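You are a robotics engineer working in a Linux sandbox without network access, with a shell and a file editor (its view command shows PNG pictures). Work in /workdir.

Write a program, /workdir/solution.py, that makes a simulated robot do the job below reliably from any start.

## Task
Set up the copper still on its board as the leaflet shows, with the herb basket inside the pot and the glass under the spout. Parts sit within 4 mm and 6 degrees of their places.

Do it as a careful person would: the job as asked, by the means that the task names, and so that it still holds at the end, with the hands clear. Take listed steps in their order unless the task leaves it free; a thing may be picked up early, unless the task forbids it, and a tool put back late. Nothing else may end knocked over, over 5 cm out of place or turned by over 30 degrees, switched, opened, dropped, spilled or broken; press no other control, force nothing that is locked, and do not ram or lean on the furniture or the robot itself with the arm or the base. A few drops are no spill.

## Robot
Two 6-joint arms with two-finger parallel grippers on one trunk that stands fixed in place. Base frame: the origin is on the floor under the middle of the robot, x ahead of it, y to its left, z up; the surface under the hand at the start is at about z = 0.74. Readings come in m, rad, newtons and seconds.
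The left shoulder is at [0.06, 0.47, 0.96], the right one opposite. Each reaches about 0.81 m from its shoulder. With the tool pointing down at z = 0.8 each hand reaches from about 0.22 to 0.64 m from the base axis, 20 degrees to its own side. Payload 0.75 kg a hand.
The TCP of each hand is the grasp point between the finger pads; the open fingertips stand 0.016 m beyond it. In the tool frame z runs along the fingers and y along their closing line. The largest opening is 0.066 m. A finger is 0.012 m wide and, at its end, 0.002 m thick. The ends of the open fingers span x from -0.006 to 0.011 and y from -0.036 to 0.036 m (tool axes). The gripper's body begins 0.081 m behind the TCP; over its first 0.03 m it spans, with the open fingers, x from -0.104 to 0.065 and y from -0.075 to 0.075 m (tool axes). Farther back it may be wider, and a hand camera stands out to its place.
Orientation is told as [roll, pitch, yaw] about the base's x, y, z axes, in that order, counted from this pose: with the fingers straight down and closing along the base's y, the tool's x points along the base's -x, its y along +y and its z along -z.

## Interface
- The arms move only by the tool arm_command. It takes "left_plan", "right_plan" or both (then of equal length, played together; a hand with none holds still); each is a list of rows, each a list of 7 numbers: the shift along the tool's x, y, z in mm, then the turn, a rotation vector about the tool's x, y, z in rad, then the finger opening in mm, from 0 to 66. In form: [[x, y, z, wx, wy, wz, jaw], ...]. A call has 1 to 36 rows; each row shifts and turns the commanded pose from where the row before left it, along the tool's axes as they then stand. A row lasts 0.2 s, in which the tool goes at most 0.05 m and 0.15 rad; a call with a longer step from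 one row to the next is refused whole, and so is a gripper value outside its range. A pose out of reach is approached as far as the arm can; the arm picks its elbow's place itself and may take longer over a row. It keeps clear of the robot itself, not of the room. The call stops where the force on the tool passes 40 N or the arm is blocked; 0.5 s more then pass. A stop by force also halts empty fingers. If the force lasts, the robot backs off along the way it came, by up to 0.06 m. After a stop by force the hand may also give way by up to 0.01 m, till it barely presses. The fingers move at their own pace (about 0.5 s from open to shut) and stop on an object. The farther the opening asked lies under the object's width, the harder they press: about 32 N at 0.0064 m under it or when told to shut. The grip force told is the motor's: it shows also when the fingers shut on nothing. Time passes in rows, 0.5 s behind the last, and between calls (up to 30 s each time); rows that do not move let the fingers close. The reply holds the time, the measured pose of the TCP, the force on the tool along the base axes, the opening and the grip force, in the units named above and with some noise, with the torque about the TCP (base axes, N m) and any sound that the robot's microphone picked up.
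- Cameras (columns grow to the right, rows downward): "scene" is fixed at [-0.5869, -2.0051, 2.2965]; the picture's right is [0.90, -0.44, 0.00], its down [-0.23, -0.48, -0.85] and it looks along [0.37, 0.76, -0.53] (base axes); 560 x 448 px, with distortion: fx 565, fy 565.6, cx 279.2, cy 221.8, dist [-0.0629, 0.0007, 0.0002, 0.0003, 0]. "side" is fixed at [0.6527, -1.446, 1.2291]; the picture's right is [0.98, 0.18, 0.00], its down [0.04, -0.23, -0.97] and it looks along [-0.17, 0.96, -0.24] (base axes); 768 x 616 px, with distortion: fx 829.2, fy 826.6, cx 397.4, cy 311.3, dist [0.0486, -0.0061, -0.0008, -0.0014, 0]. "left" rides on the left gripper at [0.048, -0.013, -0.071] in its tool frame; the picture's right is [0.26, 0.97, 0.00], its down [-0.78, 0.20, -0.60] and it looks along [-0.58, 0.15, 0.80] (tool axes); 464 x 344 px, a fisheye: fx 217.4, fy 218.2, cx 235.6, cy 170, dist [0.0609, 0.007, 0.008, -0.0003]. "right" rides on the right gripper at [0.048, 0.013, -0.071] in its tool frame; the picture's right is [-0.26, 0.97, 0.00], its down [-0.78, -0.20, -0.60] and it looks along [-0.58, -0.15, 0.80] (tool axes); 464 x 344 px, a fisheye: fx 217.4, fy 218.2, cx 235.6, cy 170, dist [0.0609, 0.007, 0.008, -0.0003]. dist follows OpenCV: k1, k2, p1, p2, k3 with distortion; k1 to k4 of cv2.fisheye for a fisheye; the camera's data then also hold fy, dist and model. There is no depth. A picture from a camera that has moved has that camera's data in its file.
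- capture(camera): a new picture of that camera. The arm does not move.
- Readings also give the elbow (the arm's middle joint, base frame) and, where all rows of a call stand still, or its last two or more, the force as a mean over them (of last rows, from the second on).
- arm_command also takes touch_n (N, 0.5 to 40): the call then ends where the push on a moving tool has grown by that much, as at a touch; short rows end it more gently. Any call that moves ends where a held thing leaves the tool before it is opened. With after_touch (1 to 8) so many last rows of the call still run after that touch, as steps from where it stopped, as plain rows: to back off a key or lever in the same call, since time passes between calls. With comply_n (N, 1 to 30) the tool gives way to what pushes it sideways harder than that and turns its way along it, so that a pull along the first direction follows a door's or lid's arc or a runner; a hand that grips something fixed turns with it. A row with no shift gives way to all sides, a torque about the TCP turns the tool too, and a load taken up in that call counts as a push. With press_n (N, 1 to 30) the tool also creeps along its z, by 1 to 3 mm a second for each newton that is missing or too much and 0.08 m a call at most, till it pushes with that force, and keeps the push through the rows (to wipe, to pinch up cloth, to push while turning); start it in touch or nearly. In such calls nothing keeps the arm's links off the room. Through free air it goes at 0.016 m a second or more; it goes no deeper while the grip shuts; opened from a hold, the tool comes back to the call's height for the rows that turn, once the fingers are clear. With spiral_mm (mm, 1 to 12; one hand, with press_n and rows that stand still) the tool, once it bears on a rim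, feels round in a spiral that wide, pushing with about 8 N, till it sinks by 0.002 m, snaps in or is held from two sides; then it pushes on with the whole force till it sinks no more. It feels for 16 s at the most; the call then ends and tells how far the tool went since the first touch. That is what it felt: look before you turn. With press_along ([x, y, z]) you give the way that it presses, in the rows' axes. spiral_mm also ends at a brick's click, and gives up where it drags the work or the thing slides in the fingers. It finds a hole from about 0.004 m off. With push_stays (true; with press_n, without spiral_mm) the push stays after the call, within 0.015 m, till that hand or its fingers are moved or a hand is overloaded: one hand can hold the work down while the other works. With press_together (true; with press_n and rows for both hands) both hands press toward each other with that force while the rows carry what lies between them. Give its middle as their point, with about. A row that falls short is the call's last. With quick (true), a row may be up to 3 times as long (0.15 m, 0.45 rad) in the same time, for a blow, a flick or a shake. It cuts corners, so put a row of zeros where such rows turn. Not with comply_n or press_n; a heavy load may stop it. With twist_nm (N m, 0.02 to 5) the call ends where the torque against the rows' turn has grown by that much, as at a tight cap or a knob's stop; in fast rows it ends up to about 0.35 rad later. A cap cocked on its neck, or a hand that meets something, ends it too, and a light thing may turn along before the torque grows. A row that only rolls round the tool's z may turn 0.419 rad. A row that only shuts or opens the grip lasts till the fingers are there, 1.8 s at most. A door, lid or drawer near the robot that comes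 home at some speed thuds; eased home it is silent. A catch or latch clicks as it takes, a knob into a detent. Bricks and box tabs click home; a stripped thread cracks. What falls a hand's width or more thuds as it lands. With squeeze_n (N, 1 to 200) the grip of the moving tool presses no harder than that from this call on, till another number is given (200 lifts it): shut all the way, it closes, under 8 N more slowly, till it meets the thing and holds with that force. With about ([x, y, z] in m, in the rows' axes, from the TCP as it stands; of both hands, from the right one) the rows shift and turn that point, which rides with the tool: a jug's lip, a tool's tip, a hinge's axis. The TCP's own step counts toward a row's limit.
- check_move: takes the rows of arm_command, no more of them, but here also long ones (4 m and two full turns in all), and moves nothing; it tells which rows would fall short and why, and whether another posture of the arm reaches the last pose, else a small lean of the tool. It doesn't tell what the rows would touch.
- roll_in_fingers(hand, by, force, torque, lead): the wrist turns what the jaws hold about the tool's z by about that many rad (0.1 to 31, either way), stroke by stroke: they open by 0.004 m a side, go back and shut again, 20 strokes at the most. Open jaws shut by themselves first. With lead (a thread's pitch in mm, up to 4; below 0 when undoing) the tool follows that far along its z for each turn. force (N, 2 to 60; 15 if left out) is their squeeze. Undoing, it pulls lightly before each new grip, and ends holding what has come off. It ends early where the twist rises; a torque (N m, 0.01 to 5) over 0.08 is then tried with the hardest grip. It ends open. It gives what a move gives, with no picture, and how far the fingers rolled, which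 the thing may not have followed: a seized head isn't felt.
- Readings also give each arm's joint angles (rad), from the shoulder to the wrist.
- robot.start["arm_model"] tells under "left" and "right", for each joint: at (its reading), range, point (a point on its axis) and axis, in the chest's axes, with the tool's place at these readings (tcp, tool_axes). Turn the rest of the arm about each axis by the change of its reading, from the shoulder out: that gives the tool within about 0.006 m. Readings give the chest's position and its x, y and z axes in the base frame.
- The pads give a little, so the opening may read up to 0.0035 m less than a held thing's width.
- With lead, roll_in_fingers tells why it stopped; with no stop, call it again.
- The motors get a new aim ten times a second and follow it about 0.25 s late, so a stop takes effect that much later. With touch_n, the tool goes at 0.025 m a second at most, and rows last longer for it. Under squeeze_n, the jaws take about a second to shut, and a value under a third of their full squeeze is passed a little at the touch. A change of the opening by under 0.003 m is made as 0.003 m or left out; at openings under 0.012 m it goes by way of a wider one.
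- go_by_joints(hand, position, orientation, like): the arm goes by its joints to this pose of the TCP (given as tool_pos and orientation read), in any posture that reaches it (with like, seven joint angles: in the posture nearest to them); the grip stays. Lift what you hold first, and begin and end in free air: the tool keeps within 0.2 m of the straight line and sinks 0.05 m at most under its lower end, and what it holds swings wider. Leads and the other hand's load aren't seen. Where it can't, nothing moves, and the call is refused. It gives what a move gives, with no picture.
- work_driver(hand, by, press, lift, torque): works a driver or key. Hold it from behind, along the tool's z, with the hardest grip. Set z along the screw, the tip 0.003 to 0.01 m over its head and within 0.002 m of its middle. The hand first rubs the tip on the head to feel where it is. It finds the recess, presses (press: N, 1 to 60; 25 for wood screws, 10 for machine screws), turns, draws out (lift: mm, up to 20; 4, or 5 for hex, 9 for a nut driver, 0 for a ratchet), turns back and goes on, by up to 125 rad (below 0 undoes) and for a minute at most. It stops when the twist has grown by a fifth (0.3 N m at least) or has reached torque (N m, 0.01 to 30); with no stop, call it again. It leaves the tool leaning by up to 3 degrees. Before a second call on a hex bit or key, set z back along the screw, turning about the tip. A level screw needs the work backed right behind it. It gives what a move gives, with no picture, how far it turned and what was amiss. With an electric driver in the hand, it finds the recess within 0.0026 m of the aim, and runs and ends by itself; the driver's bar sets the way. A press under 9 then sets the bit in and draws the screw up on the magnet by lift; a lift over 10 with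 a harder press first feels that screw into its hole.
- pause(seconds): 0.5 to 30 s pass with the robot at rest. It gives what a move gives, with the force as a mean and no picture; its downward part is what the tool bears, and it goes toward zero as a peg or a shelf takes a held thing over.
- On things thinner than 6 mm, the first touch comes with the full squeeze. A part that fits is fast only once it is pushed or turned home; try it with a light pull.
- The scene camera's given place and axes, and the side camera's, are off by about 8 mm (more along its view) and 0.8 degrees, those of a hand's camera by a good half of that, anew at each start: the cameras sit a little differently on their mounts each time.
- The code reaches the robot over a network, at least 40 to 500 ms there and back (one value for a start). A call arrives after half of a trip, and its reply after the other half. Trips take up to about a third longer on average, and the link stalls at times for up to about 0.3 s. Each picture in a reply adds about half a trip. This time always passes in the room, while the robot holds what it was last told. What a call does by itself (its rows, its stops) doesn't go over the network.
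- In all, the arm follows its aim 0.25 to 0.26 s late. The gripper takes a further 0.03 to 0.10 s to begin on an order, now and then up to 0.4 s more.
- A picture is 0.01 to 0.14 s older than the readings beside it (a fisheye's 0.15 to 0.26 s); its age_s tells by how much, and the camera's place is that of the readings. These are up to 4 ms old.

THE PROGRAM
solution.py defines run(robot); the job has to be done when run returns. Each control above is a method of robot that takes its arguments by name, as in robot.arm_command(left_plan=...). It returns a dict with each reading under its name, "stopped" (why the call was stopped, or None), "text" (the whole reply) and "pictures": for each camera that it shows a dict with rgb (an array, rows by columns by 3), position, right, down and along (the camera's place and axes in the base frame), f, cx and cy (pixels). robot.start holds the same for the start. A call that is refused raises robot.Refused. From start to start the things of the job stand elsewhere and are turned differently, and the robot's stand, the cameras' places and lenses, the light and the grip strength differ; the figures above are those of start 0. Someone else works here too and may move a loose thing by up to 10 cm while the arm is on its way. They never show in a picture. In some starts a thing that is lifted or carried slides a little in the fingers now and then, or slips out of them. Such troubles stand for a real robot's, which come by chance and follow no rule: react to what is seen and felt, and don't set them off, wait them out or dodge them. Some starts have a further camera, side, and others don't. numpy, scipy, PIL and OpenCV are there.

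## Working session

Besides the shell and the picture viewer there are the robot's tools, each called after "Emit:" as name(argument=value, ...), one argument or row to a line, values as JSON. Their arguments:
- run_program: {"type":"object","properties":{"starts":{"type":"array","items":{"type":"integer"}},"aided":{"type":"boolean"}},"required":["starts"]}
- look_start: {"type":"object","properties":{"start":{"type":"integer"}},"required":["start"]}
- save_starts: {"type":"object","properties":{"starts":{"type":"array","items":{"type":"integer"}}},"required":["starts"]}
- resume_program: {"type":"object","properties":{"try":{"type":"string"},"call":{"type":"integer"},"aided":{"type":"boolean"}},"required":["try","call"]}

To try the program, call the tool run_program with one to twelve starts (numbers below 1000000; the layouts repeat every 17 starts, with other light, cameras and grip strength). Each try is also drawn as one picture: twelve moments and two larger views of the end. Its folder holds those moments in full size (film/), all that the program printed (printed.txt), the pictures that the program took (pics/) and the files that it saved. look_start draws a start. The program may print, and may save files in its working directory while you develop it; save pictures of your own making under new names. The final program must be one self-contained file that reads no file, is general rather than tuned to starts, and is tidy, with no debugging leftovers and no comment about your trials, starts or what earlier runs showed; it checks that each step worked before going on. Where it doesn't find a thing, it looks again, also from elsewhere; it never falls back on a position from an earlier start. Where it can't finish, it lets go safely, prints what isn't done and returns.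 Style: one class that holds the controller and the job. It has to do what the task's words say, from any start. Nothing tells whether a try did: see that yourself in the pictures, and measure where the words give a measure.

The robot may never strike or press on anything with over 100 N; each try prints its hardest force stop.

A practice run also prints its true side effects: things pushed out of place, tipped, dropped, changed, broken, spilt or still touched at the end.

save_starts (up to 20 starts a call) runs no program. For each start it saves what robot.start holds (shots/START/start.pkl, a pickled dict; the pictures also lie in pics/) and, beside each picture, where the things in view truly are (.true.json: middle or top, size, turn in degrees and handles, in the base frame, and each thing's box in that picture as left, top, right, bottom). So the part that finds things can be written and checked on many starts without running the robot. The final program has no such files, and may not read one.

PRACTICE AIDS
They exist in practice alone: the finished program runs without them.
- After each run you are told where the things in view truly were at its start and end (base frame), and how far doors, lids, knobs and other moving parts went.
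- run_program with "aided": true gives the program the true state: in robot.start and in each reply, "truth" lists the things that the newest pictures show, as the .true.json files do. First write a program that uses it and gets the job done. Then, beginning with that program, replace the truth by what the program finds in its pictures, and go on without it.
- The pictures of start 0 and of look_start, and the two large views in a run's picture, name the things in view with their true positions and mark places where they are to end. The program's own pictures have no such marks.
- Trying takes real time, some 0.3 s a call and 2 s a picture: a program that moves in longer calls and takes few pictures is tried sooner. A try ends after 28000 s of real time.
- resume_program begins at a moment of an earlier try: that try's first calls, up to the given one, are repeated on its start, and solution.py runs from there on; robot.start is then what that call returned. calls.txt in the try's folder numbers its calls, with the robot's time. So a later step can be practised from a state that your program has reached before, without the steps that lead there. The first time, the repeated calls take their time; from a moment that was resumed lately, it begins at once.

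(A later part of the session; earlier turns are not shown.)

```bash
cd /workdir; cat src/6e_job.py
```

```text
    # ------------------------------------------------------------ looking for things

    def free_hands(self, point):
        """The empty hands, the nearest to a point first."""
        return sorted((hand for hand in HANDS if not self.load_of(hand)),
                      key=lambda hand: np.linalg.norm(SHOULDER[hand] - point))

    def tour(self, repeat=0):
        """Takes pictures all over the table with the empty hands; each repeat does so from other places."""
        views, hands = [], self.free_hands(SHOULDER["left"])
        self.jaw.update(dict.fromkeys(hands, OPEN))
        for hand in HANDS:
            self.park(hand)
        for hand in hands:
            for x, y, z, azimuth, tilt in SURVEY:
                place = (np.array([x, y, z]) + repeat * SURVEY_SHIFT) * [1, SIDE[hand], 1]
                tool = frame(place, aimed(azimuth * SIDE[hand] * DEG, tilt * DEG))
                with suppress(Failure):
                    if room(hand, tool, OPEN, self.scene(hand)) > 0.025:
                        self.travel(hand, tool)
                        views.append(self.look(hand) if self.anchor else self.picture(hand))
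            self.park(hand)
        return views

    def survey(self):
        for repeat in range(3):
            views = self.tour(repeat)
            middle = [view for hand in HANDS for view in [view for view in views if view.hand == hand][:3]]
            with suppress(Failure):
                return self.make_sense(views, middle)
        raise Impasse("the board is nowhere to be seen")

    def lose(self, name):
        """Drops a part from the known ones; its last pose tells where to look for it."""
        if name in self.anchor:
            if name in self.unproven:
                self.mirages[name].append(self.pose(name)[:3, 3])
            if name not in self.unproven or name not in self.last_seen:
                self.last_seen[name] = self.pose(name)
            del self.anchor[name]
            self.held_by.pop(name, None)
            self.done.discard(name)

    def look_round(self, name):
        """Looks for a part round its last place, from more and more sides, and stays above where it may be."""
        model, views = SHAPES[name], []
        centre = np.r_[apply(self.last_seen[name], middle_of(name))[:2], TABLE]
        radius = np.linalg.norm((model.high - model.low)[:2]) / 2
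        area = np.mgrid[-0.3:0.3:0.012, -0.3:0.3:0.012, 0:1].reshape(3, -1).T
        self.unsafe = centre + UP * model.high[2] + area[np.linalg.norm(area, axis=1) < 0.11 + radius]
        hands = self.free_hands(centre)
        for round_of_looks in ((hands[0],) * 3, (hands[0], hands[-1], hands[-1])):
            for hand in round_of_looks:
                with suppress(Failure):
                    self.park(OTHER[hand])
                    views.append(self.watch(hand, centre, [], [view.way for view in views], dip=0.9,
                                            distances=0.8 * radius + np.array([0.22, 0.27, 0.33, 0.39])))
            self.search([name], views, centre, fallen=True)
            if name in self.anchor:
                break
        self.unsafe = area[:0]
        return views

    def find_again(self, name):
        """Looks for a part round the spot where it was last seen, and then everywhere."""
        self.searches[name] += 1
        views = self.look_round(name) if name in self.last_seen else []
        if name not in self.anchor:
            views += self.tour(self.searches[name] - 1)
            self.replay(views, list(self.anchor))
            self.search([name], views, fallen=True)
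        if name in self.anchor:
            self.replay(views, [name])
            self.searches[name] = 0

    def take_stock(self):
        """Sees to it that all things on the table are where they are thought to be."""
        suspects = self.suspects()
        for hand in HANDS if suspects else ():
            with suppress(Failure):
                self.withdraw(hand)
        for name in suspects:
            self.suspicion[name] = 0
            if name in self.done and "board" not in suspects:
                self.inspect(name, self.free_hands(self.pose(name)[:3, 3])[:1])
            else:
                self.lose(name)
        for name in COLOUR_OF:
            while name not in self.anchor and self.searches[name] < (1 if name in ("holder", "rest") else 2):
                self.find_again(name)

    def check_scene(self):
        for name in self.suspects():
            raise Failure(f"the {name} seems to have moved")

    def make_out_spout(self):
        """Looks at the cooler from all sides until it is clear where its spout points."""
        views = []
        while self.clarity["cooler"] < 15:
            if len(views) == 6:
                raise Failure("the cooler's spout cannot be made out")
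            middle = apply(self.pose("cooler"), UP * 0.03)
            ways = [view.way for view in views]
            views.append(self.watch(self.free_hands(middle)[0], middle, ["cooler"], ways, dip=0.7))
            pose, self.clarity["cooler"] = self.best_turn("cooler", self.pose("cooler"), views)
            self.believe("cooler", pose, self.resting_doubt("cooler", pose, 2, 4))

    def sees(self, hand, name):
        fit = self.look(hand).fits.get(name)
        return bool(fit and fit.good)

    def confirm(self, hand, name):
        """Makes sure that a part is where it is thought to be, or near it. One in the fingers is still there."""
        for shift, turn in [(0, 0), (4, 4)] + [(8, 15), (4, 25)] * (name in self.held_by):
            self.loosen(name, self.play_of(name, shift, turn) * (shift > 0))
            if self.sees(hand, name):
                return
        if name not in self.held_by or self.is_empty(self.held_by[name], name):
            raise Lost(name)

    def inspect(self, name, hands):
        """Makes sure of a part's pose from where the hands are, or else from other places."""
        if any([self.sees(hand, name) for hand in hands]):
            return
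        ways, top = [], apply(self.pose(name), UP * SHAPES[name].high[2] * 0.7)
        self.loosen(name, spread(3, 3))
        for hand in (*hands, *hands):
            with suppress(Failure):
                view = self.watch(hand, top, [name], ways)
                ways.append(view.way)
                if name in view.fits and view.fits[name].good:
                    return
        raise Lost(name)

    def play_of(self, name, shift, turn):
        """The covariance of a part that may have shifted and turned by so many mm and degrees."""
        if name not in self.held_by:
            return self.resting_doubt(name, self.pose(name), shift, turn)
        about_pads = carried(frame(-PAD) @ self.own_pose(name))
        return about_pads @ spread([shift, 0.3 * shift, shift], [0.4 * turn, turn, 0.4 * turn]) @ about_pads.T

    # ------------------------------------------------------------ handling

    def approach(self, hand, name, grasp):
        """Brings the open fingers round a part, looking again at each step."""
        afar = raised(backed(self.pose(name) @ grasp, 0.09), 0.03)
        if np.isfinite(self.strains(hand, afar)) and room(hand, afar, self.jaw[hand], self.scene(hand)) > 0.02:
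            self.travel(hand, afar)
            self.confirm(hand, name)
        self.travel(hand, backed(self.pose(name) @ grasp))
        self.confirm(hand, name)
        self.check_scene()
        outside = self.tool(hand)
        try:
            for back, tolerance in ((0.024, 2 * MM), (0, 1.2 * MM)):
                self.settle(hand, backed(self.pose(name) @ grasp, back), tolerance)
                self.confirm(hand, name)
            if np.linalg.norm(gap(self.tool(hand), self.pose(name) @ grasp)[:3]) > 1.5 * MM:
                self.settle(hand, self.pose(name) @ grasp, MM)
        except Failure:
            self.glide(hand, outside)
            raise

    def pick(self, hand, name, index):
        """Takes a part from the table, from its seat or from the other hand."""
        part, giver, lift = PARTS[name], self.held_by.get(name), self.lift_for(name)
        if not giver:
            self.park(OTHER[hand])
        self.jaw[hand], self.attempt = part.opening[index], (hand, self.pose(name) @ part.frames[index])
        self.approach(hand, name, part.frames[index])
        in_hand = inverse(self.tool(hand)) @ self.pose(name)
        self.set_jaw(hand, 0)
        if not -7 * MM < self.width[hand] - part.width[index] < 3 * MM:
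            self.set_jaw(hand, part.opening[index])
            self.glide(hand, backed(self.tool(hand)))
            raise Failure(f"the fingers did not close on the {name}")
        self.believe(name, in_hand, spread(0.5, 0.5), hand)
        if giver:
            self.set_jaw(giver, self.release_opening(giver))
            self.glide(giver, backed(self.tool(giver)))
        else:
            self.glide(hand, raised(self.tool(hand), lift), learn=False)
        self.loosen(name, self.play_of(name, 1.5, 5))
        self.confirm(hand, name)

    def is_empty(self, hand, name):
        return self.width[hand] < max(0.3 * PARTS[name].width.min(), 2 * MM)

    def check_hold(self, hand, name):
        """Finds out how a part sits in the fingers after a move."""
        if self.is_empty(hand, name):
            raise Lost(name)
        self.loosen(name, self.play_of(name, 0.5, 1.5))
        self.confirm(hand, name)

    def lined_up(self, name, target):
        """The pose of a held part that has its leads where they are at the target; it may keep a small lean."""
        pose, leads = self.pose(name), PARTS[name].leads
        if name == "thermometer" or lean(inverse(target) @ pose) > 2 * DEG:
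            return target
        now, wanted = apply(pose, leads), apply(target, leads)
        a, b = ((points - points.mean(0))[:, :2] @ [1, 1j] for points in (now, wanted))
        return frame(wanted.mean(0)) @ spin(np.angle((b * a.conj()).sum())) @ frame(-now.mean(0)) @ pose

    def offset(self, name, target):
        """How far a part's leads are beside their places at the target, and how far above them."""
        misses = apply(self.pose(name), PARTS[name].leads) - apply(target, PARTS[name].leads)
        return np.linalg.norm(misses[:, :2], axis=1).max(), misses[:, 2].max()

    def bring(self, hand, name, pose, tolerance):
        self.settle(hand, pose @ inverse(self.own_pose(name)), tolerance)
        self.loosen(name, self.play_of(name, 0.1, 0.3))

    def insert(self, hand, name, turn):
        """Lowers a held part into its seat while the other hand's camera watches."""
        part = PARTS[name]
        subjects = [name, part.support] + ["cooler"] * (name == "pipe")
        distances = (0.13,) * (name in ("basket", "thermometer")) + (0.17, 0.21, 0.26, 0.32)

        def above(height):
            return raised(self.seat(name) @ turn, height)

        self.travel(hand, above(part.entry + HOVER) @ inverse(self.own_pose(name)))
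        self.check_hold(hand, name)
        mouth = apply(above(part.entry + 0.004), part.leads).mean(0)
        last = above(0) @ inverse(self.own_pose(name))
        ways = []
        for attempt in range(4):
            self.check_scene()
            ways.append(self.watch(OTHER[hand], mouth, subjects, ways[-1:], [last, backed(last)], distances).way)
            self.check_scene()
            if lean(inverse(above(0)) @ self.pose(name)) > 12 * DEG:
                raise Failure(f"the {name} has turned in the fingers")
            self.bring(hand, name, above(part.entry + (0.004 if attempt else 0.009)), MM)
            self.look(hand)
            if attempt and self.line_up(hand, name, subjects, above):
                if self.lower(hand, name, above):
                    return self.let_go(hand, name, self.seat(name)[2, 3])
                self.glide(hand, raised(self.tool(hand), 0.007 - self.offset(name, above(part.entry))[1]), 0.3, False)
                self.loosen(name, self.play_of(name, 1, 6))
                self.check_hold(hand, name)
        raise Failure(f"the {name} does not go into its seat")

    def line_up(self, hand, name, subjects, above):
        """Brings a part right over its seat; tells whether the watching camera bears that out."""
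        entry = PARTS[name].entry
        for _ in range(6):
            fits = self.look(OTHER[hand]).fits
            unsure = [subject for subject in subjects if subject in fits and fits[subject].support < 0.42]
            beside, over = self.offset(name, above(entry))
            for subject in unsure:
                self.loosen(subject, self.play_of(subject, 2, 5))
            if not unsure:
                if beside < 0.8 * MM and over < 5.5 * MM:
                    break
                self.bring(hand, name, self.lined_up(name, above(entry + 0.003)), 0.7 * MM)
            self.look(hand)
        return not unsure

    def lower(self, hand, name, above):
        """Lowers a part step by step; tells whether it went down to its seat."""
        heights = PARTS[name].entry - np.array([6, 12, 25]) * MM
        for height in [*heights[heights > 3 * MM], -MM]:
            self.glide(hand, self.lined_up(name, above(height)) @ inverse(self.own_pose(name)), 0.2, learn=False)
            target = above(max(height, 0))
            held_up = self.offset(name, target)[1] > 2.5 * MM
            self.loosen(name, self.play_of(name, 1, 5 if held_up else 1))
            self.look(hand)
            self.look(OTHER[hand])
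            beside, over = self.offset(name, target)
            askew = lean(inverse(target) @ self.pose(name))
            lag = 3.5 if height < 0 else 7.5 if height < 6 * MM else 4.5  # deep in its seat it may rub
            if beside > 2.8 * MM or over > lag * MM or askew > 5 * DEG:
                return False
        return True

    def let_go(self, hand, name, height):
        """Opens the fingers and backs off; a part that is about upright comes to stand at that height."""
        pose = self.pose(name)
        unrest = spread(1.5, 4 if name == "thermometer" or lean(pose) > 5 * DEG else [1, 1, 2])
        if lean(pose) < 0.3:
            pose = frame([*pose[:2, 3], height]) @ spin(heading(pose))
        self.set_jaw(hand, self.release_opening(hand))
        self.believe(name, pose, unrest)
        self.look(hand)
        self.glide(hand, backed(self.tool(hand)))
        self.loosen(name, unrest / 2)

    def set_down(self, hand, name, pose):
        """Stands a held part on the table."""
        self.travel(hand, raised(pose, HOVER) @ inverse(self.own_pose(name)))
        self.check_hold(hand, name)
        self.bring(hand, name, raised(pose, 0.005), MM)
        self.look(hand)
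        self.glide(hand, self.lined_up(name, pose) @ inverse(self.own_pose(name)), 0.2, learn=False)
        self.let_go(hand, name, pose[2, 3])
        self.inspect(name, [hand])

    def put_away(self, hand, name):
        """Puts a held part on a free spot of the table, lying if it cannot stand."""
        scene, grip = self.clouds(), inverse(self.own_pose(name))
        lying = {"pipe": [[np.pi / 2, 0, 0], [-np.pi / 2, 0, 0]], "thermometer": [[63 * DEG, 0, 0]]}
        rests = [laid(name, turn) @ same for turn in lying.get(name, [np.zeros(3)]) for same in same_turns(name)[::8]]
        poses = np.array([frame([*spot[:2], 0]) @ spin(angle) @ rest for spot in free_spots(name, scene)[::3]
                          for angle in np.arange(0, 6.28, 0.5) for rest in rests]).reshape(-1, 4, 4)
        costs = self.reach_costs(hand, name, poses @ grip, HOVER)
        for i in np.argsort(costs)[:min(np.isfinite(costs).sum(), 3000):10]:
            if room(hand, poses[i] @ grip, self.release_opening(hand), scene) > 2 * MM:
                return self.set_down(hand, name, poses[i])
        raise Failure(f"there is no room for the {name}")

    def lay_off(self, hand, name):
        """Lowers a held part straight onto whatever is under it, and lets go."""
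        tool, scene, load = self.tool(hand), self.scene(hand), (SHAPES[name], self.own_pose(name))
        while room(hand, tool, self.width[hand], scene, load) > MM:
            tool = raised(tool, -MM)
        with suppress(Failure):
            self.glide(hand, tool, 0.3, learn=False)
        self.let_go(hand, name, (tool @ load[1])[2, 3])

    def give_way(self, hand, name):
        """After a stop under a heavy load: asks less of the shoulder from now on, and stands a low part down."""
        torque = shoulder_torques(hand, self.tool(hand), PARTS[name].mass)
        if torque > EASY_TORQUE:
            self.easy_torque[hand] = min(self.easy_torque[hand], torque - 1)
            if self.pose(name)[2, 3] < TABLE + 0.016:
                self.lay_off(hand, name)

    def withdraw(self, hand):
        """Takes a hand up and out of the way; an empty one opens first."""
        if not self.load_of(hand):
            self.set_jaw(hand, max(self.jaw[hand], self.release_opening(hand)))
        above = [tool for tool in self.escapes(hand, self.tool(hand)) if tool[2, 3] < 1.05]
        if above and self.tool(hand)[2, 3] < 0.92:
            with suppress(Failure):
                self.travel(hand, max(above, key=lambda tool: tool[2, 3]))
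        self.park(hand)

    def deliver(self, name):
        """Takes a held part to its seat, or as far as a stopover."""
        hand = self.held_by[name]
        self.park(OTHER[hand])
        holds = self.present_holds(name)
        way = self.best_way(name, {hand: holds})
        turn = way.tip @ same_turns(name)[way.hold]
        self.attempt = hand, (self.seat(name) if way.stopover is None else way.stopover) @ way.tip @ holds[0][way.hold]
        if way.stopover is None:
            self.insert(hand, name, turn)
            self.inspect(name, [hand, OTHER[hand]])
        elif way.stopover[2, 3] < TABLE + 0.02:
            self.set_down(hand, name, way.stopover @ turn)
        else:
            self.travel(hand, way.stopover @ holds[0][way.hold])
            self.check_hold(hand, name)
            self.pick(*self.best_grasp(name))

    def is_home(self, name):
        """Whether a part sits in its seat; one that did so is allowed for the unrest of its estimate."""
        if name in self.held_by or name not in self.anchor or not self.has_seat(name):
            return False
        seat, pose = self.seat(name), self.pose(name)
        turn = wrapped(heading(pose) - heading(seat), PERIOD[name]) if name in PERIOD else 0
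        shift, angle = (5.5 * MM, 6 * DEG) if name in self.done else (3.5 * MM, 3.5 * DEG)
        return np.linalg.norm(pose[:3, 3] - seat[:3, 3]) < shift and max(abs(turn), lean(pose)) < angle

    def next_part(self):
        """The first part of the leaflet that is not in its place; one in the fingers goes first."""
        self.done = {name for name in PARTS if self.is_home(name)}
        return next((name for name in [*self.held_by, *PARTS] if name not in self.done), None)

    def topmost(self, name):
        """The part that has to come off first if this one is to be moved."""
        for cover in COVERS.get(name, ()):
            if cover in self.anchor and self.is_near_seat(cover) and self.pose(cover)[2, 3] > TABLE + 0.015:
                return self.topmost(cover)
        return name

    def measure(self, name):
        """Takes a part's pose anew, from two sides."""
        middle, ways = apply(self.pose(name), middle_of(name)), []
        self.loosen(name, spread(2, 2))
        for hand in self.free_hands(middle):
            with suppress(Failure):
                ways.append(self.watch(hand, middle, [name], ways).way)

    def find_grasp(self, name):
        """Plans how to take a part; if there is no way, looks closer, and then searches for the part anew."""
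        with suppress(Failure):
            return self.best_grasp(name)
        self.measure(name)
        try:
            return self.best_grasp(name)
        except Failure:
            self.lose(name)
            raise

    def advance(self, name):
        """Does the next thing that brings a part nearer to its seat."""
        self.take_stock()
        if name not in self.anchor or not self.has_seat(name):
            raise Impasse(f"the {name} or its seat is nowhere to be seen")
        if name not in self.held_by and self.topmost(name) != name:
            self.measure(name)
        if name != self.next_part():
            return
        if name in self.held_by:
            in_turn = self.done >= set(list(PARTS)[:list(PARTS).index(name)])
            return self.deliver(name) if in_turn else self.put_away(self.held_by[name], name)
        name = self.topmost(name)
        if name == "cooler":
            self.make_out_spout()
        self.pick(*self.find_grasp(name))

    def review(self):
        """Looks at the finished still from both sides."""
        for name in PARTS:
            self.loosen(name, spread(0.7, 0.7))
        for hand in HANDS:
            self.park(OTHER[hand])
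            middle = apply(self.pose("board"), UP * 0.15)
            ways = []
            for _ in range(2):
                ways.append(self.watch(hand, middle, ["pipe", "glass"], ways, distances=(0.28, 0.34, 0.4), dip=0.4).way)
        self.take_stock()

    def recover(self, failure):
        """After a failed step: draws empty hands back, and notes what has gone missing."""
        if self.attempt:
            self.shunned[self.attempt[0]].append(self.attempt[1])
        lost = [failure.name] if isinstance(failure, Lost) and failure.name not in self.held_by else []
        for name, hand in list(self.held_by.items()):
            self.set_jaw(hand, 0)
            if self.is_empty(hand, name):
                self.lose(name)
            elif isinstance(failure, Stopped) and failure.hand == hand:
                with suppress(Failure):
                    self.give_way(hand, name)
        for hand in HANDS:
            if not self.load_of(hand):
                with suppress(Failure):
                    self.withdraw(hand)
        for name in lost:
            self.lose(name)

    def assemble(self):
        """Works through the leaflet until a last look finds all parts in their places."""
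        steps, reviewed = Counter(), False
        while True:
            name, self.attempt = self.next_part(), None
            steps[name] += 1
            if name is None and (reviewed or steps[name] > 4):
                return
            if steps[name] > MOST_STEPS + 3 * (name in self.held_by):
                raise Impasse(f"the {name} cannot be brought to its place")
            try:
                self.advance(name) if name else self.review()
                reviewed = name is None
            except Failure as failure:
                print(f"Trouble with the {name or 'last look'}: {failure}")
                self.recover(failure)

    def finish(self):
        """Puts down what is still held, takes the hands away and tells what is not done."""
        for name, hand in list(self.held_by.items()):
            for way in (self.put_away, self.put_away, self.lay_off):
                with suppress(Failure, self.robot.Refused):
                    if name in self.held_by:
                        way(hand, name)
        for hand in HANDS:
            with suppress(Failure, self.robot.Refused):
                self.withdraw(hand)
        undone = [name for name in PARTS if not self.is_home(name)]
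        print("Not in place: " + ", ".join(undone) if undone else "The still is set up.")

    def build(self):
        try:
            for hand in HANDS:
                self.take_control(hand)
            self.survey()
            self.assemble()
        except (Impasse, Failure, self.robot.Refused) as reason:
            print(f"Giving up: {reason}")
        self.finish()


def run(robot):
    StillBuilder(robot).build()
```

```bash
cd /workdir; cat src/6c_move.py src/6d_plan.py
```

```text
    # ------------------------------------------------------------ moving

    def postures(self, hand, tools):
        """The true joint angles for true tool frames."""
        return joints_for(hand, inverse(self.arm_base(hand)) @ tools)

    def strains(self, hand, tools, spare=0.0):
        return strain(self.postures(hand, tools) - self.arm_errors(hand)[1], spare)

    def reading_for(self, hand, tool):
        """The joint readings at which the tool is truly at a frame."""
        _, zero, _, _, flange, wander, _ = self.arm_errors(hand)
        true = joints = self.postures(hand, tool @ inverse(nudge(flange + wander)))
        for _ in range(2):
            joints = true - self.joint_slack(hand, joints)[0]
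        return joints - zero

    def aim_for(self, hand, joints, way):
        """The commanded frame that brings the joints to these readings, each going its way (-1, 0 or 1)."""
        chain = linkage(hand, joints)
        middle, band = servo_lag(weight_torques(hand, chain), self.load_torques(hand, chain))
        rising, falling = self.lag[hand]
        aim = joints + middle + way * band + ((1 + way) * rising + (1 - way) * falling) / 2
        return linkage(hand, np.clip(aim, JOINT_LOW + 0.002, JOINT_HIGH - 0.002)).tool

    def note(self, reply):
        self.reading = reply
        for hand in HANDS:
            self.moved_to(hand, self.read_joints(hand))
            self.width[hand] = reply[hand + "_grip_width"]

    def send(self, hand, aims, **options):
        """Plays commanded frames as rows; tells why the arm did not go all the way, or None."""
        frames = [self.command[hand]]
        for aim in aims:
            frames += between(frames[-1], aim, 0.048, 0.145)
        for first in range(0, len(frames) - 1, 36):
            batch = frames[first:first + 37]
            rows = [[*(gap(a, b) / [MM, MM, MM, 1, 1, 1]).tolist(), float(self.jaw[hand] / MM)]
                    for a, b in zip(batch, batch[1:])]
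            self.note(self.robot.arm_command(**{hand + "_plan": rows}, **options))
            self.command[hand] = batch[-1]
            why = self.reading["stopped"] or "out of reach" in self.reading["text"] and "out of reach"
            if why:
                self.take_control(hand)
                return why
        return None

    def drive(self, hand, stages, pace=1.0, learn=True):
        """Moves through stages of true tool frames, easing in and out of each, and comes to rest at the last.

        The joints' friction alone can set off a stop by force; if nothing presses then, the rest is done slower.
        """
        aims, joints = [], self.joints[hand]
        for stage in stages:
            path = np.array([joints] + [self.reading_for(hand, tool) for tool in stage])
            tools = [linkage(hand, q).tool for q in path]
            steps = [np.linalg.norm(gap(a, b).reshape(2, 3), axis=1) / [0.034, 0.12] for a, b in zip(tools, tools[1:])]
            length = np.r_[0, np.cumsum(np.max(steps, 1) + 1e-9)]
            t = np.linspace(0, 1, int(1.5 * length[-1] / pace) + 2)
            rows = np.transpose([np.interp(length[-1] * t * t * (3 - 2 * t), length, column) for column in path.T])
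            ways = np.sign(np.diff(rows, axis=0)) * (np.ptp(rows, axis=0) > 0.0006)
            aims += [self.aim_for(hand, q, way) for q, way in zip(rows[1:], ways)]
            joints = rows[-1]
        why = self.send(hand, aims + [aims[-1]] * 2 + [self.aim_for(hand, joints, 0)])
        if why and "force" in why and pace > 0.25 and np.linalg.norm(self.reading[hand + "_force"]) < FRICTION:
            _, i, j = min((np.linalg.norm(self.reading_for(hand, tool) - self.joints[hand]), i, j)
                          for i, stage in enumerate(stages) for j, tool in enumerate(stage))
            return self.drive(hand, [stages[i][j:], *stages[i + 1:]], pace / 2, learn)
        if why:
            raise Stopped(hand, why)
        if learn:
            miss = np.clip(joints - self.joints[hand], -0.03, 0.03)
            self.lag[hand] += 0.7 * miss * np.array([ways[-1] > 0, ways[-1] < 0])

    def glide(self, hand, tool, pace=0.5, learn=True):
        """Moves the tool on a straight line."""
        self.drive(hand, [between(self.tool(hand), tool, 0.008, 0.05)], pace, learn)

    def settle(self, hand, tool, tolerance, pace=0.5):
        """Glides to a frame, and makes up for what the soft joints fell short of it."""
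        for _ in range(4):
            self.glide(hand, tool, pace)
            if np.linalg.norm(gap(self.tool(hand), tool) * [1, 1, 1, 0.05, 0.05, 0.05]) < tolerance:
                break

    def set_jaw(self, hand, opening, **options):
        self.jaw[hand] = float(np.clip(opening, 0, OPEN))
        self.send(hand, [self.command[hand]] * 3, **options)

    def take_control(self, hand):
        """Sets the commanded frame, which rows only change and a stop resets, to a known one."""
        aim = self.command[hand] = self.aim_for(hand, self.joints[hand], 0)
        with suppress(self.robot.Refused):
            self.note(self.robot.go_by_joints(
                hand=hand, position=aim[:3, 3].tolist(), like=np.insert(self.joints[hand], 2, 0).tolist(),
                orientation=Rotation.from_matrix(aim[:3, :3] @ FINGERS_DOWN).as_euler("xyz").tolist()))

    # ------------------------------------------------------------ routes

    def clouds(self, without=()):
        """Points on all parts that stand on the table."""
        return np.concatenate([[UP * TABLE], self.unsafe] + [
            apply(self.pose(name), SHAPES[name].cloud) for name in self.anchor
            if name not in without and name not in self.held_by])

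    def scene(self, hand, without=()):
        """Points on everything that a hand has to keep clear of."""
        other, load = OTHER[hand], self.load_of(OTHER[hand])
        scene = np.r_[self.clouds(without), arm_cloud(other, self.tool(other), self.width[other])]
        return scene if load is None or load in without else np.r_[scene, apply(self.pose(load), SHAPES[load].cloud)]

    def sweep(self, hand, start, goal, tipping):
        """Tool frames on the way by the joints, or None. A load is tipped at most so much more than the ends ask."""
        first, last = self.postures(hand, np.array([start, goal]))
        base, tools = self.arm_base(hand), []
        for t in np.linspace(0, 1, int(np.abs((last - first) * [1, 1, 1, 0.5, 0.5, 0.4]).max() / 0.03) + 2)[1:]:
            tool = base @ linkage(hand, first + t * (last - first)).tool
            up = tool[:3, :3] @ unit((1 - t) * start[2, :3] + t * goal[2, :3])
            excess = np.arccos(np.clip(up[2], -1, 1)) - tipping
            if excess > 0:
                righted = rotation(unit(np.cross(up, UP)) * excess) @ tool[:3, :3]
                tool = frame(apply(tool, -UP * WRIST), righted) @ frame(UP * WRIST)
            tools.append(tool)
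        steps = np.abs(np.diff(np.r_[[first], self.postures(hand, np.array(tools))], axis=0))
        smooth = np.isfinite(self.strains(hand, np.array(tools), -0.1)[2:]).all() and steps.max() < 0.25
        return tools if smooth else None

    def escapes(self, hand, tool):
        """Frames above a tool frame and drawn back from it."""
        inward = unit((SHOULDER[hand] - apply(tool, -UP * WRIST)) * [1, 1, 0])
        shifts = [(0.04, 0), (0.09, 0), (0.16, 0), (0.05, 0.04), (0.11, 0.06), (0.19, 0.08), (0.27, 0.13), (0.02, 0.1),
                  (0.1, 0.17)]
        tools = np.array([frame(UP * up + inward * back) @ tool for up, back in shifts] + [backed(tool, 0.07)])
        return list(tools[np.isfinite(self.strains(hand, tools))])

    def route(self, hand, goal, margin=0.02, tipping=np.pi):
        """Stages from here to a goal: the shortest way over a few frames whose sweeps are free, or None."""
        start, scene, name = self.tool(hand), self.scene(hand), self.load_of(hand)
        load = name and (SHAPES[name], self.own_pose(name))
        nodes = [start, goal, *self.escapes(hand, start), *self.escapes(hand, goal)] + [PARK[hand]] * (not name)
        width = max(self.width[hand], self.jaw[hand])
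        ends = [(end, room(hand, end, width, scene, load)) for end in (start, goal)]

        def is_free(tool):
            needed = min(clear - 1.5 * MM + 0.2 * np.linalg.norm(gap(end, tool) * [1, 1, 1, 0.1, 0.1, 0.1])
                         for end, clear in ends)
            return room(hand, tool, width, scene, load) >= min(margin, needed)

        joints = self.postures(hand, np.array(nodes))
        lengths = np.linalg.norm((joints[:, None] - joints) * [1, 1, 1, 0.3, 0.3, 0.2], axis=-1) + 0.08
        for i, node in enumerate(nodes[2:], 2):
            if not is_free(node):
                lengths[i], lengths[:, i] = np.inf, np.inf
        sweeps = {}
        while True:
            before = dijkstra(lengths, indices=0, return_predecessors=True)[1]
            if before[1] < 0:
                return None
            legs = [(before[1], 1)]
            while legs[0][0] != 0:
                legs.insert(0, (before[legs[0][0]], legs[0][0]))
            for leg in (leg for leg in legs if leg not in sweeps):
                tools = self.sweep(hand, nodes[leg[0]], nodes[leg[1]], tipping)
                if tools is None or not all(is_free(tool) for tool in tools[1::4] + tools):
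                    lengths[leg] = np.inf
                    break
                sweeps[leg] = tools
            else:
                return [sweeps[leg] for leg in legs]

    def travel(self, hand, goal):
        """Takes the widest free way to a goal, slower where it is narrow, and keeps a load level if it can."""
        name = self.load_of(hand)
        limit = MOST_TIPPING.get(name, np.pi) if self.dead_ends[name] < 4 else np.pi
        for tipping in [t for t in (0, 25 * DEG, np.pi) if t <= limit] if name else [np.pi]:
            for margin, pace in ((0.02, 0.75 if name else 1.0), (0.012, 0.75), (0.007, 0.6), (0.003, 0.4)):
                stages = self.route(hand, goal, margin, tipping)
                if stages:
                    return self.drive(hand, stages, pace)
        self.dead_ends[name] += 1
        raise Failure(f"the {hand} arm finds no free way")

    def park(self, hand):
        """Takes a hand to its side of the table; a load stays as level as it is."""
        goal = PARK[hand]
        if self.load_of(hand):
            axes = frame(axes=self.tool(hand)[:3, :3])
            goals = np.array([frame(goal[:3, 3] + [0.08, 0, 0]) @ spin(angle) @ axes for angle in AZIMUTHS])
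            goal = goals[self.strains(hand, goals).argmin()]
        if np.linalg.norm(gap(self.tool(hand), goal)[:3]) > 0.03:
            self.travel(hand, goal)

    # ------------------------------------------------------------ planning

    def has_seat(self, name):
        return PARTS[name].support in self.anchor and (name != "pipe" or "cooler" in self.anchor)

    def seat(self, name):
        """Where a part belongs, by the places of the parts that bear it."""
        part = PARTS[name]
        support = self.pose(part.support)
        if name != "pipe":
            return frame(apply(support, part.seat + UP * part.entry) - UP * part.entry) @ spin(heading(support))
        top, inlet = (apply(self.pose(below), UP * SHAPES[below].high[2]) for below in ("head", "cooler"))
        span = inlet - top
        height = top[2] - SHAPES["head"].high[2] + part.seat[2]
        return frame([*(top + 0.3 * span)[:2], height]) @ spin(np.arctan2(span[1], span[0])) @ frame(
            [-0.3 * PIPE_SPAN * MM, 0, 0])

    def is_near_seat(self, name):
        return self.has_seat(name) and np.linalg.norm(self.pose(name)[:3, 3] - self.seat(name)[:3, 3]) < 0.03

    def bearing_costs(self, hand, name, tools):
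        """How awkward it is to bear a part at tool frames; far out, the shoulder can hardly lift it."""
        overload = shoulder_torques(hand, tools, PARTS[name].mass) - self.easy_torque[hand]
        return self.strains(hand, tools) + 4 * np.maximum(overload, 0) ** 2

    def reach_costs(self, hand, name, tools, lift):
        return (self.bearing_costs(hand, name, tools) + 0.4 * self.strains(hand, raised(tools, lift), -0.04)
                + 0.2 * self.strains(hand, backed(tools), -0.04))

    def hold_costs(self, hand, name, holds, pose, lift, scene):
        """Adds to the costs of holds on a part what it takes to reach it at a pose, to lift it, and to back off."""
        frames, openings, costs = holds
        tools = pose @ frames
        costs = costs + self.reach_costs(hand, name, tools, lift)
        for failed in self.shunned[hand]:
            costs += 1.5 * np.exp(-((tools - failed) ** 2 * [3, 3, 3, 300]).sum((1, 2)))
        scene = scene[(np.linalg.norm(scene - pose[:3, 3], axis=1) < 0.36) | (scene[:, 2] > 0.9)]
        for i in np.flatnonzero(np.isfinite(costs)):
            clear = np.inf
            for tool in (tools[i], backed(tools[i], 0.02), backed(tools[i]), raised(tools[i], lift)):
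                if clear > GRAZE:
                    clear = min(clear, room(hand, tool, openings[i], scene))
            costs[i] += 2.5 * max(1 - clear / 0.016, 0) ** 2 + 2 * (clear < 2 * MM) + 8 * (clear <= 0)
            if clear <= GRAZE:
                costs[i] = np.inf
        return costs

    def seat_costs(self, hand, name, holds, scene):
        """For each hold, what it takes to seat a part with it, and how the part is tipped for that."""
        costs = []
        for tip in PARTS[name].tips:
            if not costs or costs[0].min() > 3:
                costs.append(7 * lean(tip) + self.hold_costs(hand, name, holds, self.seat(name) @ tip,
                                                             PARTS[name].entry + HOVER, scene))
        return np.min(costs, 0), np.array(PARTS[name].tips)[np.argmin(costs, 0)]

    def present_holds(self, name):
        """The hold that a hand has on a part, for each turn that leaves the part as it is."""
        frames = np.array([turn @ inverse(self.own_pose(name)) for turn in same_turns(name)])
        return frames, np.full(len(frames), self.width[self.held_by[name]] + LEAST_RELEASE), np.zeros(len(frames))

    def release_opening(self, hand):
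        """How wide the fingers may open where they are."""
        scene = self.scene(hand, [self.load_of(hand)])
        openings = np.minimum(self.width[hand] + np.array([0.014, 0.011, 0.008, LEAST_RELEASE]), OPEN)
        rooms = [min(hand_room(self.tool(hand), wide, scene), 2.5 * MM) for wide in openings]
        return openings[np.argmax(rooms)]

    def is_toppled(self, name):
        return lean(self.pose(name)) > 35 * DEG

    def stopovers(self, name, scene):
        """Poses at which a part can change hands: on the free table if it stands safely, or in the air."""
        turns = [spin(angle) for angle in turns_of(name, 15 * DEG)] if name in PERIOD else [np.eye(4)]
        poses, unsteady = [], name in ("pipe", "thermometer")
        if not unsteady:
            spots = free_spots(name, scene)
            poses = [frame(spot) @ turn for spot in spots[::len(spots) * len(turns) // 1200 + 1] for turn in turns]
        if self.is_toppled(name):
            turns += [spin(way) @ frame(axes=rotation([0, tilt * DEG, 0]))
                      for way in AZIMUTHS[::6] for tilt in (45, 90)]
        if unsteady or self.is_toppled(name):
            tree, middles = cKDTree(scene), product((0.33, 0.42, 0.51), (-0.22, -0.11, 0, 0.11, 0.22), (0.95, 1.03))
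            aloft = [frame(middle) @ turn @ frame(-middle_of(name)) for middle in middles for turn in turns]
            poses += [pose for pose in aloft if tree.query(apply(pose, SHAPES[name].cloud[::9]))[0].min() > 0.06]
        return poses

    def handover_cost(self, name, pose, giver, holds, giving, taking):
        """The best pair of holds that keeps two hands apart: its cost and the giver's hold."""
        part, taker = PARTS[name], OTHER[giver]
        best = np.inf, 0
        for i in np.argsort(giving)[:40]:
            if giving[i] + taking.min() >= best[0]:
                break
            arm = arm_cloud(giver, pose @ holds[0][i], holds[1][i], 1)
            for j in np.argsort(taking)[:80]:
                if giving[i] + taking[j] >= best[0]:
                    break
                clear = min(hand_room(backed(pose @ part.frames[j], back), part.opening[j], arm) for back in (0, 0.03))
                if clear > 4 * MM:
                    best = min(best, (giving[i] + taking[j] + 1.5 * max(1 - clear / 0.014, 0) ** 2, i))
        return best

    def best_way(self, name, holds):
        """Chooses a hand and one of its holds, and the stopover that the part needs on its way, if any."""
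        scene, seat = self.clouds([name]), self.seat(name)
        best = SimpleNamespace(cost=np.inf)
        for hand in holds:
            costs, tips = self.seat_costs(hand, name, holds[hand], scene)
            hold = costs.argmin()
            if costs[hold] < best.cost:
                best = SimpleNamespace(cost=costs[hold], hand=hand, hold=hold, tip=tips[hold], stopover=None)
        if best.cost < STOPOVER_COST + 0.3:
            return best
        part, onward = graspable(name), {}
        for hand in HANDS:
            placing = self.seat_costs(hand, name, (part.frames, part.width + LEAST_RELEASE, part.cost), scene)[0]
            if self.is_toppled(name):  # once it is in a common grasp, it may stop over again
                placing = np.minimum(placing, np.where(part.cost < RESCUE, part.cost + 2 * STOPOVER_COST, np.inf))
            onward[hand] = part.frames, part.opening, best_of_kind(name, placing)

        def least(hand, frames, _, costs, pose):
            usable = np.isfinite(costs)
            return (costs[usable] + self.bearing_costs(hand, name, pose @ frames[usable])).min(initial=np.inf)

        ranked = []
        for pose in self.stopovers(name, scene):
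            aloft = pose[2, 3] > TABLE + 0.02
            second = {hand: least(hand, *onward[hand], pose) for hand in HANDS}
            for giver in holds:
                taker = OTHER[giver] if aloft else min(HANDS, key=second.get)
                near = 0.1 * np.linalg.norm(pose[:3, 3] - seat[:3, 3]) + 0.2 * lean(pose)
                cost = least(giver, *holds[giver], pose) + second[taker] + near
                ranked.append((cost, len(ranked), pose, giver, taker))
        for rank, (cost, _, pose, giver, taker) in enumerate(sorted(ranked)[:40]):
            if cost + STOPOVER_COST >= best.cost or rank >= 8 and np.isfinite(best.cost):
                break
            giving = self.hold_costs(giver, name, holds[giver], pose, HOVER, scene)
            taking = self.hold_costs(taker, name, onward[taker], pose, HOVER, scene)
            cost, hold = giving.min() + taking.min(), giving.argmin()
            if pose[2, 3] > TABLE + 0.02:
                cost, hold = self.handover_cost(name, pose, giver, holds[giver], giving, taking)
            if cost + STOPOVER_COST < best.cost:
                best = SimpleNamespace(cost=cost + STOPOVER_COST, hand=giver, hold=hold, tip=np.eye(4), stopover=pose)
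        if not np.isfinite(best.cost):
            raise Failure(f"no hand can bring the {name} to its place")
        return best

    def best_grasp(self, name):
        """The hand and the grasp with which to take a part, from the table or from the other hand."""
        part, pose, giver = graspable(name), self.pose(name), self.held_by.get(name)
        scene = self.clouds([name])
        if giver:
            scene = np.r_[scene, arm_cloud(giver, self.tool(giver), self.width[giver] + LEAST_RELEASE, 1)]
        holds, lift = (part.frames, part.opening, part.cost), 0 if giver else self.lift_for(name)
        taking = {hand: self.hold_costs(hand, name, holds, pose, lift, scene) for hand in HANDS if hand != giver}
        way = self.best_way(name, {hand: (part.frames, part.width + LEAST_RELEASE, best_of_kind(name, costs))
                                   for hand, costs in taking.items()})
        return way.hand, name, np.where(part.kind == part.kind[way.hold], taking[way.hand], np.inf).argmin()

    def lift_for(self, name):
        """How far a part has to rise to come free of what it stands in."""
        return HOVER + (PARTS[name].entry if self.is_near_seat(name) or name == "pipe" else 0)

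    def watch(self, hand, target, subjects, earlier=(), keep_clear=(), distances=(0.17, 0.21, 0.26, 0.32), dip=0.5):
        """Brings a camera to where it sees parts round a target well, across the earlier lines of sight, and looks."""
        self.jaw[hand] = OPEN
        tools, ways, distance = viewpoints(self.mount(hand), target, np.array(distances))
        travel = np.linalg.norm((self.postures(hand, tools) - self.joints[hand]) * [1, 1, 1, 0.3, 0.3, 0.3], axis=1)
        costs = self.strains(hand, tools, 0.05) + 6 * distance + 1.5 * (np.arcsin(-ways[:, 2]) - dip) ** 2
        costs += 0.15 * travel
        for way in earlier:
            costs += 2 * (unit(ways[:, :2]) @ unit(way[:2])) ** 2 + 2 * np.exp(10 * (ways @ way - 1))
        if not subjects:  # a search needs the whole picture round the target
            costs -= 8 * (ways * (tools @ self.mount(hand))[:, :3, 2]).sum(1)
        other = OTHER[hand]
        scene = np.concatenate([self.scene(hand)] + [arm_cloud(other, tool, OPEN) for tool in keep_clear])
        marks = {}
        for name in subjects:
            cloud = apply(self.pose(name), SHAPES[name].cloud)
            marks[name] = cloud[np.argsort(np.linalg.norm(cloud - target, axis=1))[:240:10]]
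        if subjects[:1] == ["cooler"]:
            marks["spout"] = apply(self.pose("cooler"), SPOUT_BACK)
            costs += (ways @ self.pose("cooler")[:3, 0]) ** 2
        screens = [(name, SHAPES[name], inverse(self.pose(name))) for name in self.anchor] + [
            (None, model, inverse(pose)) for model, pose in hand_pieces(self.tool(other), self.width[other])]

        def hidden(name, tool):
            eye = (tool @ self.mount(hand))[:3, 3]
            fingers = [(None, model, inverse(pose)) for model, pose in hand_pieces(tool, OPEN)[1:]]
            return np.any([blocked(model, apply(back, eye), apply(back, marks[name]))
                           for screen, model, back in screens + fingers
                           if screen not in subjects or name == "spout"], 0).mean()

        choices = []
        for i in np.argsort(costs)[:np.isfinite(costs).sum()][:500]:
            if len(choices) >= 40 or choices and min(choices)[0] < costs[i]:
                break
            if room(hand, tools[i], OPEN, scene) > 0.024:
                choices.append((costs[i] + 4 * max((hidden(name, tools[i]) for name in marks), default=0), i))
        for _, i in sorted(choices)[:5]:
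            stages = self.route(hand, tools[i])
            with suppress(Failure):
                if stages:
                    self.drive(hand, stages)
                    view = self.look(hand)
                    view.way = ways[i]
                    return view
        raise Failure(f"the {hand} camera finds no place to look from")
```

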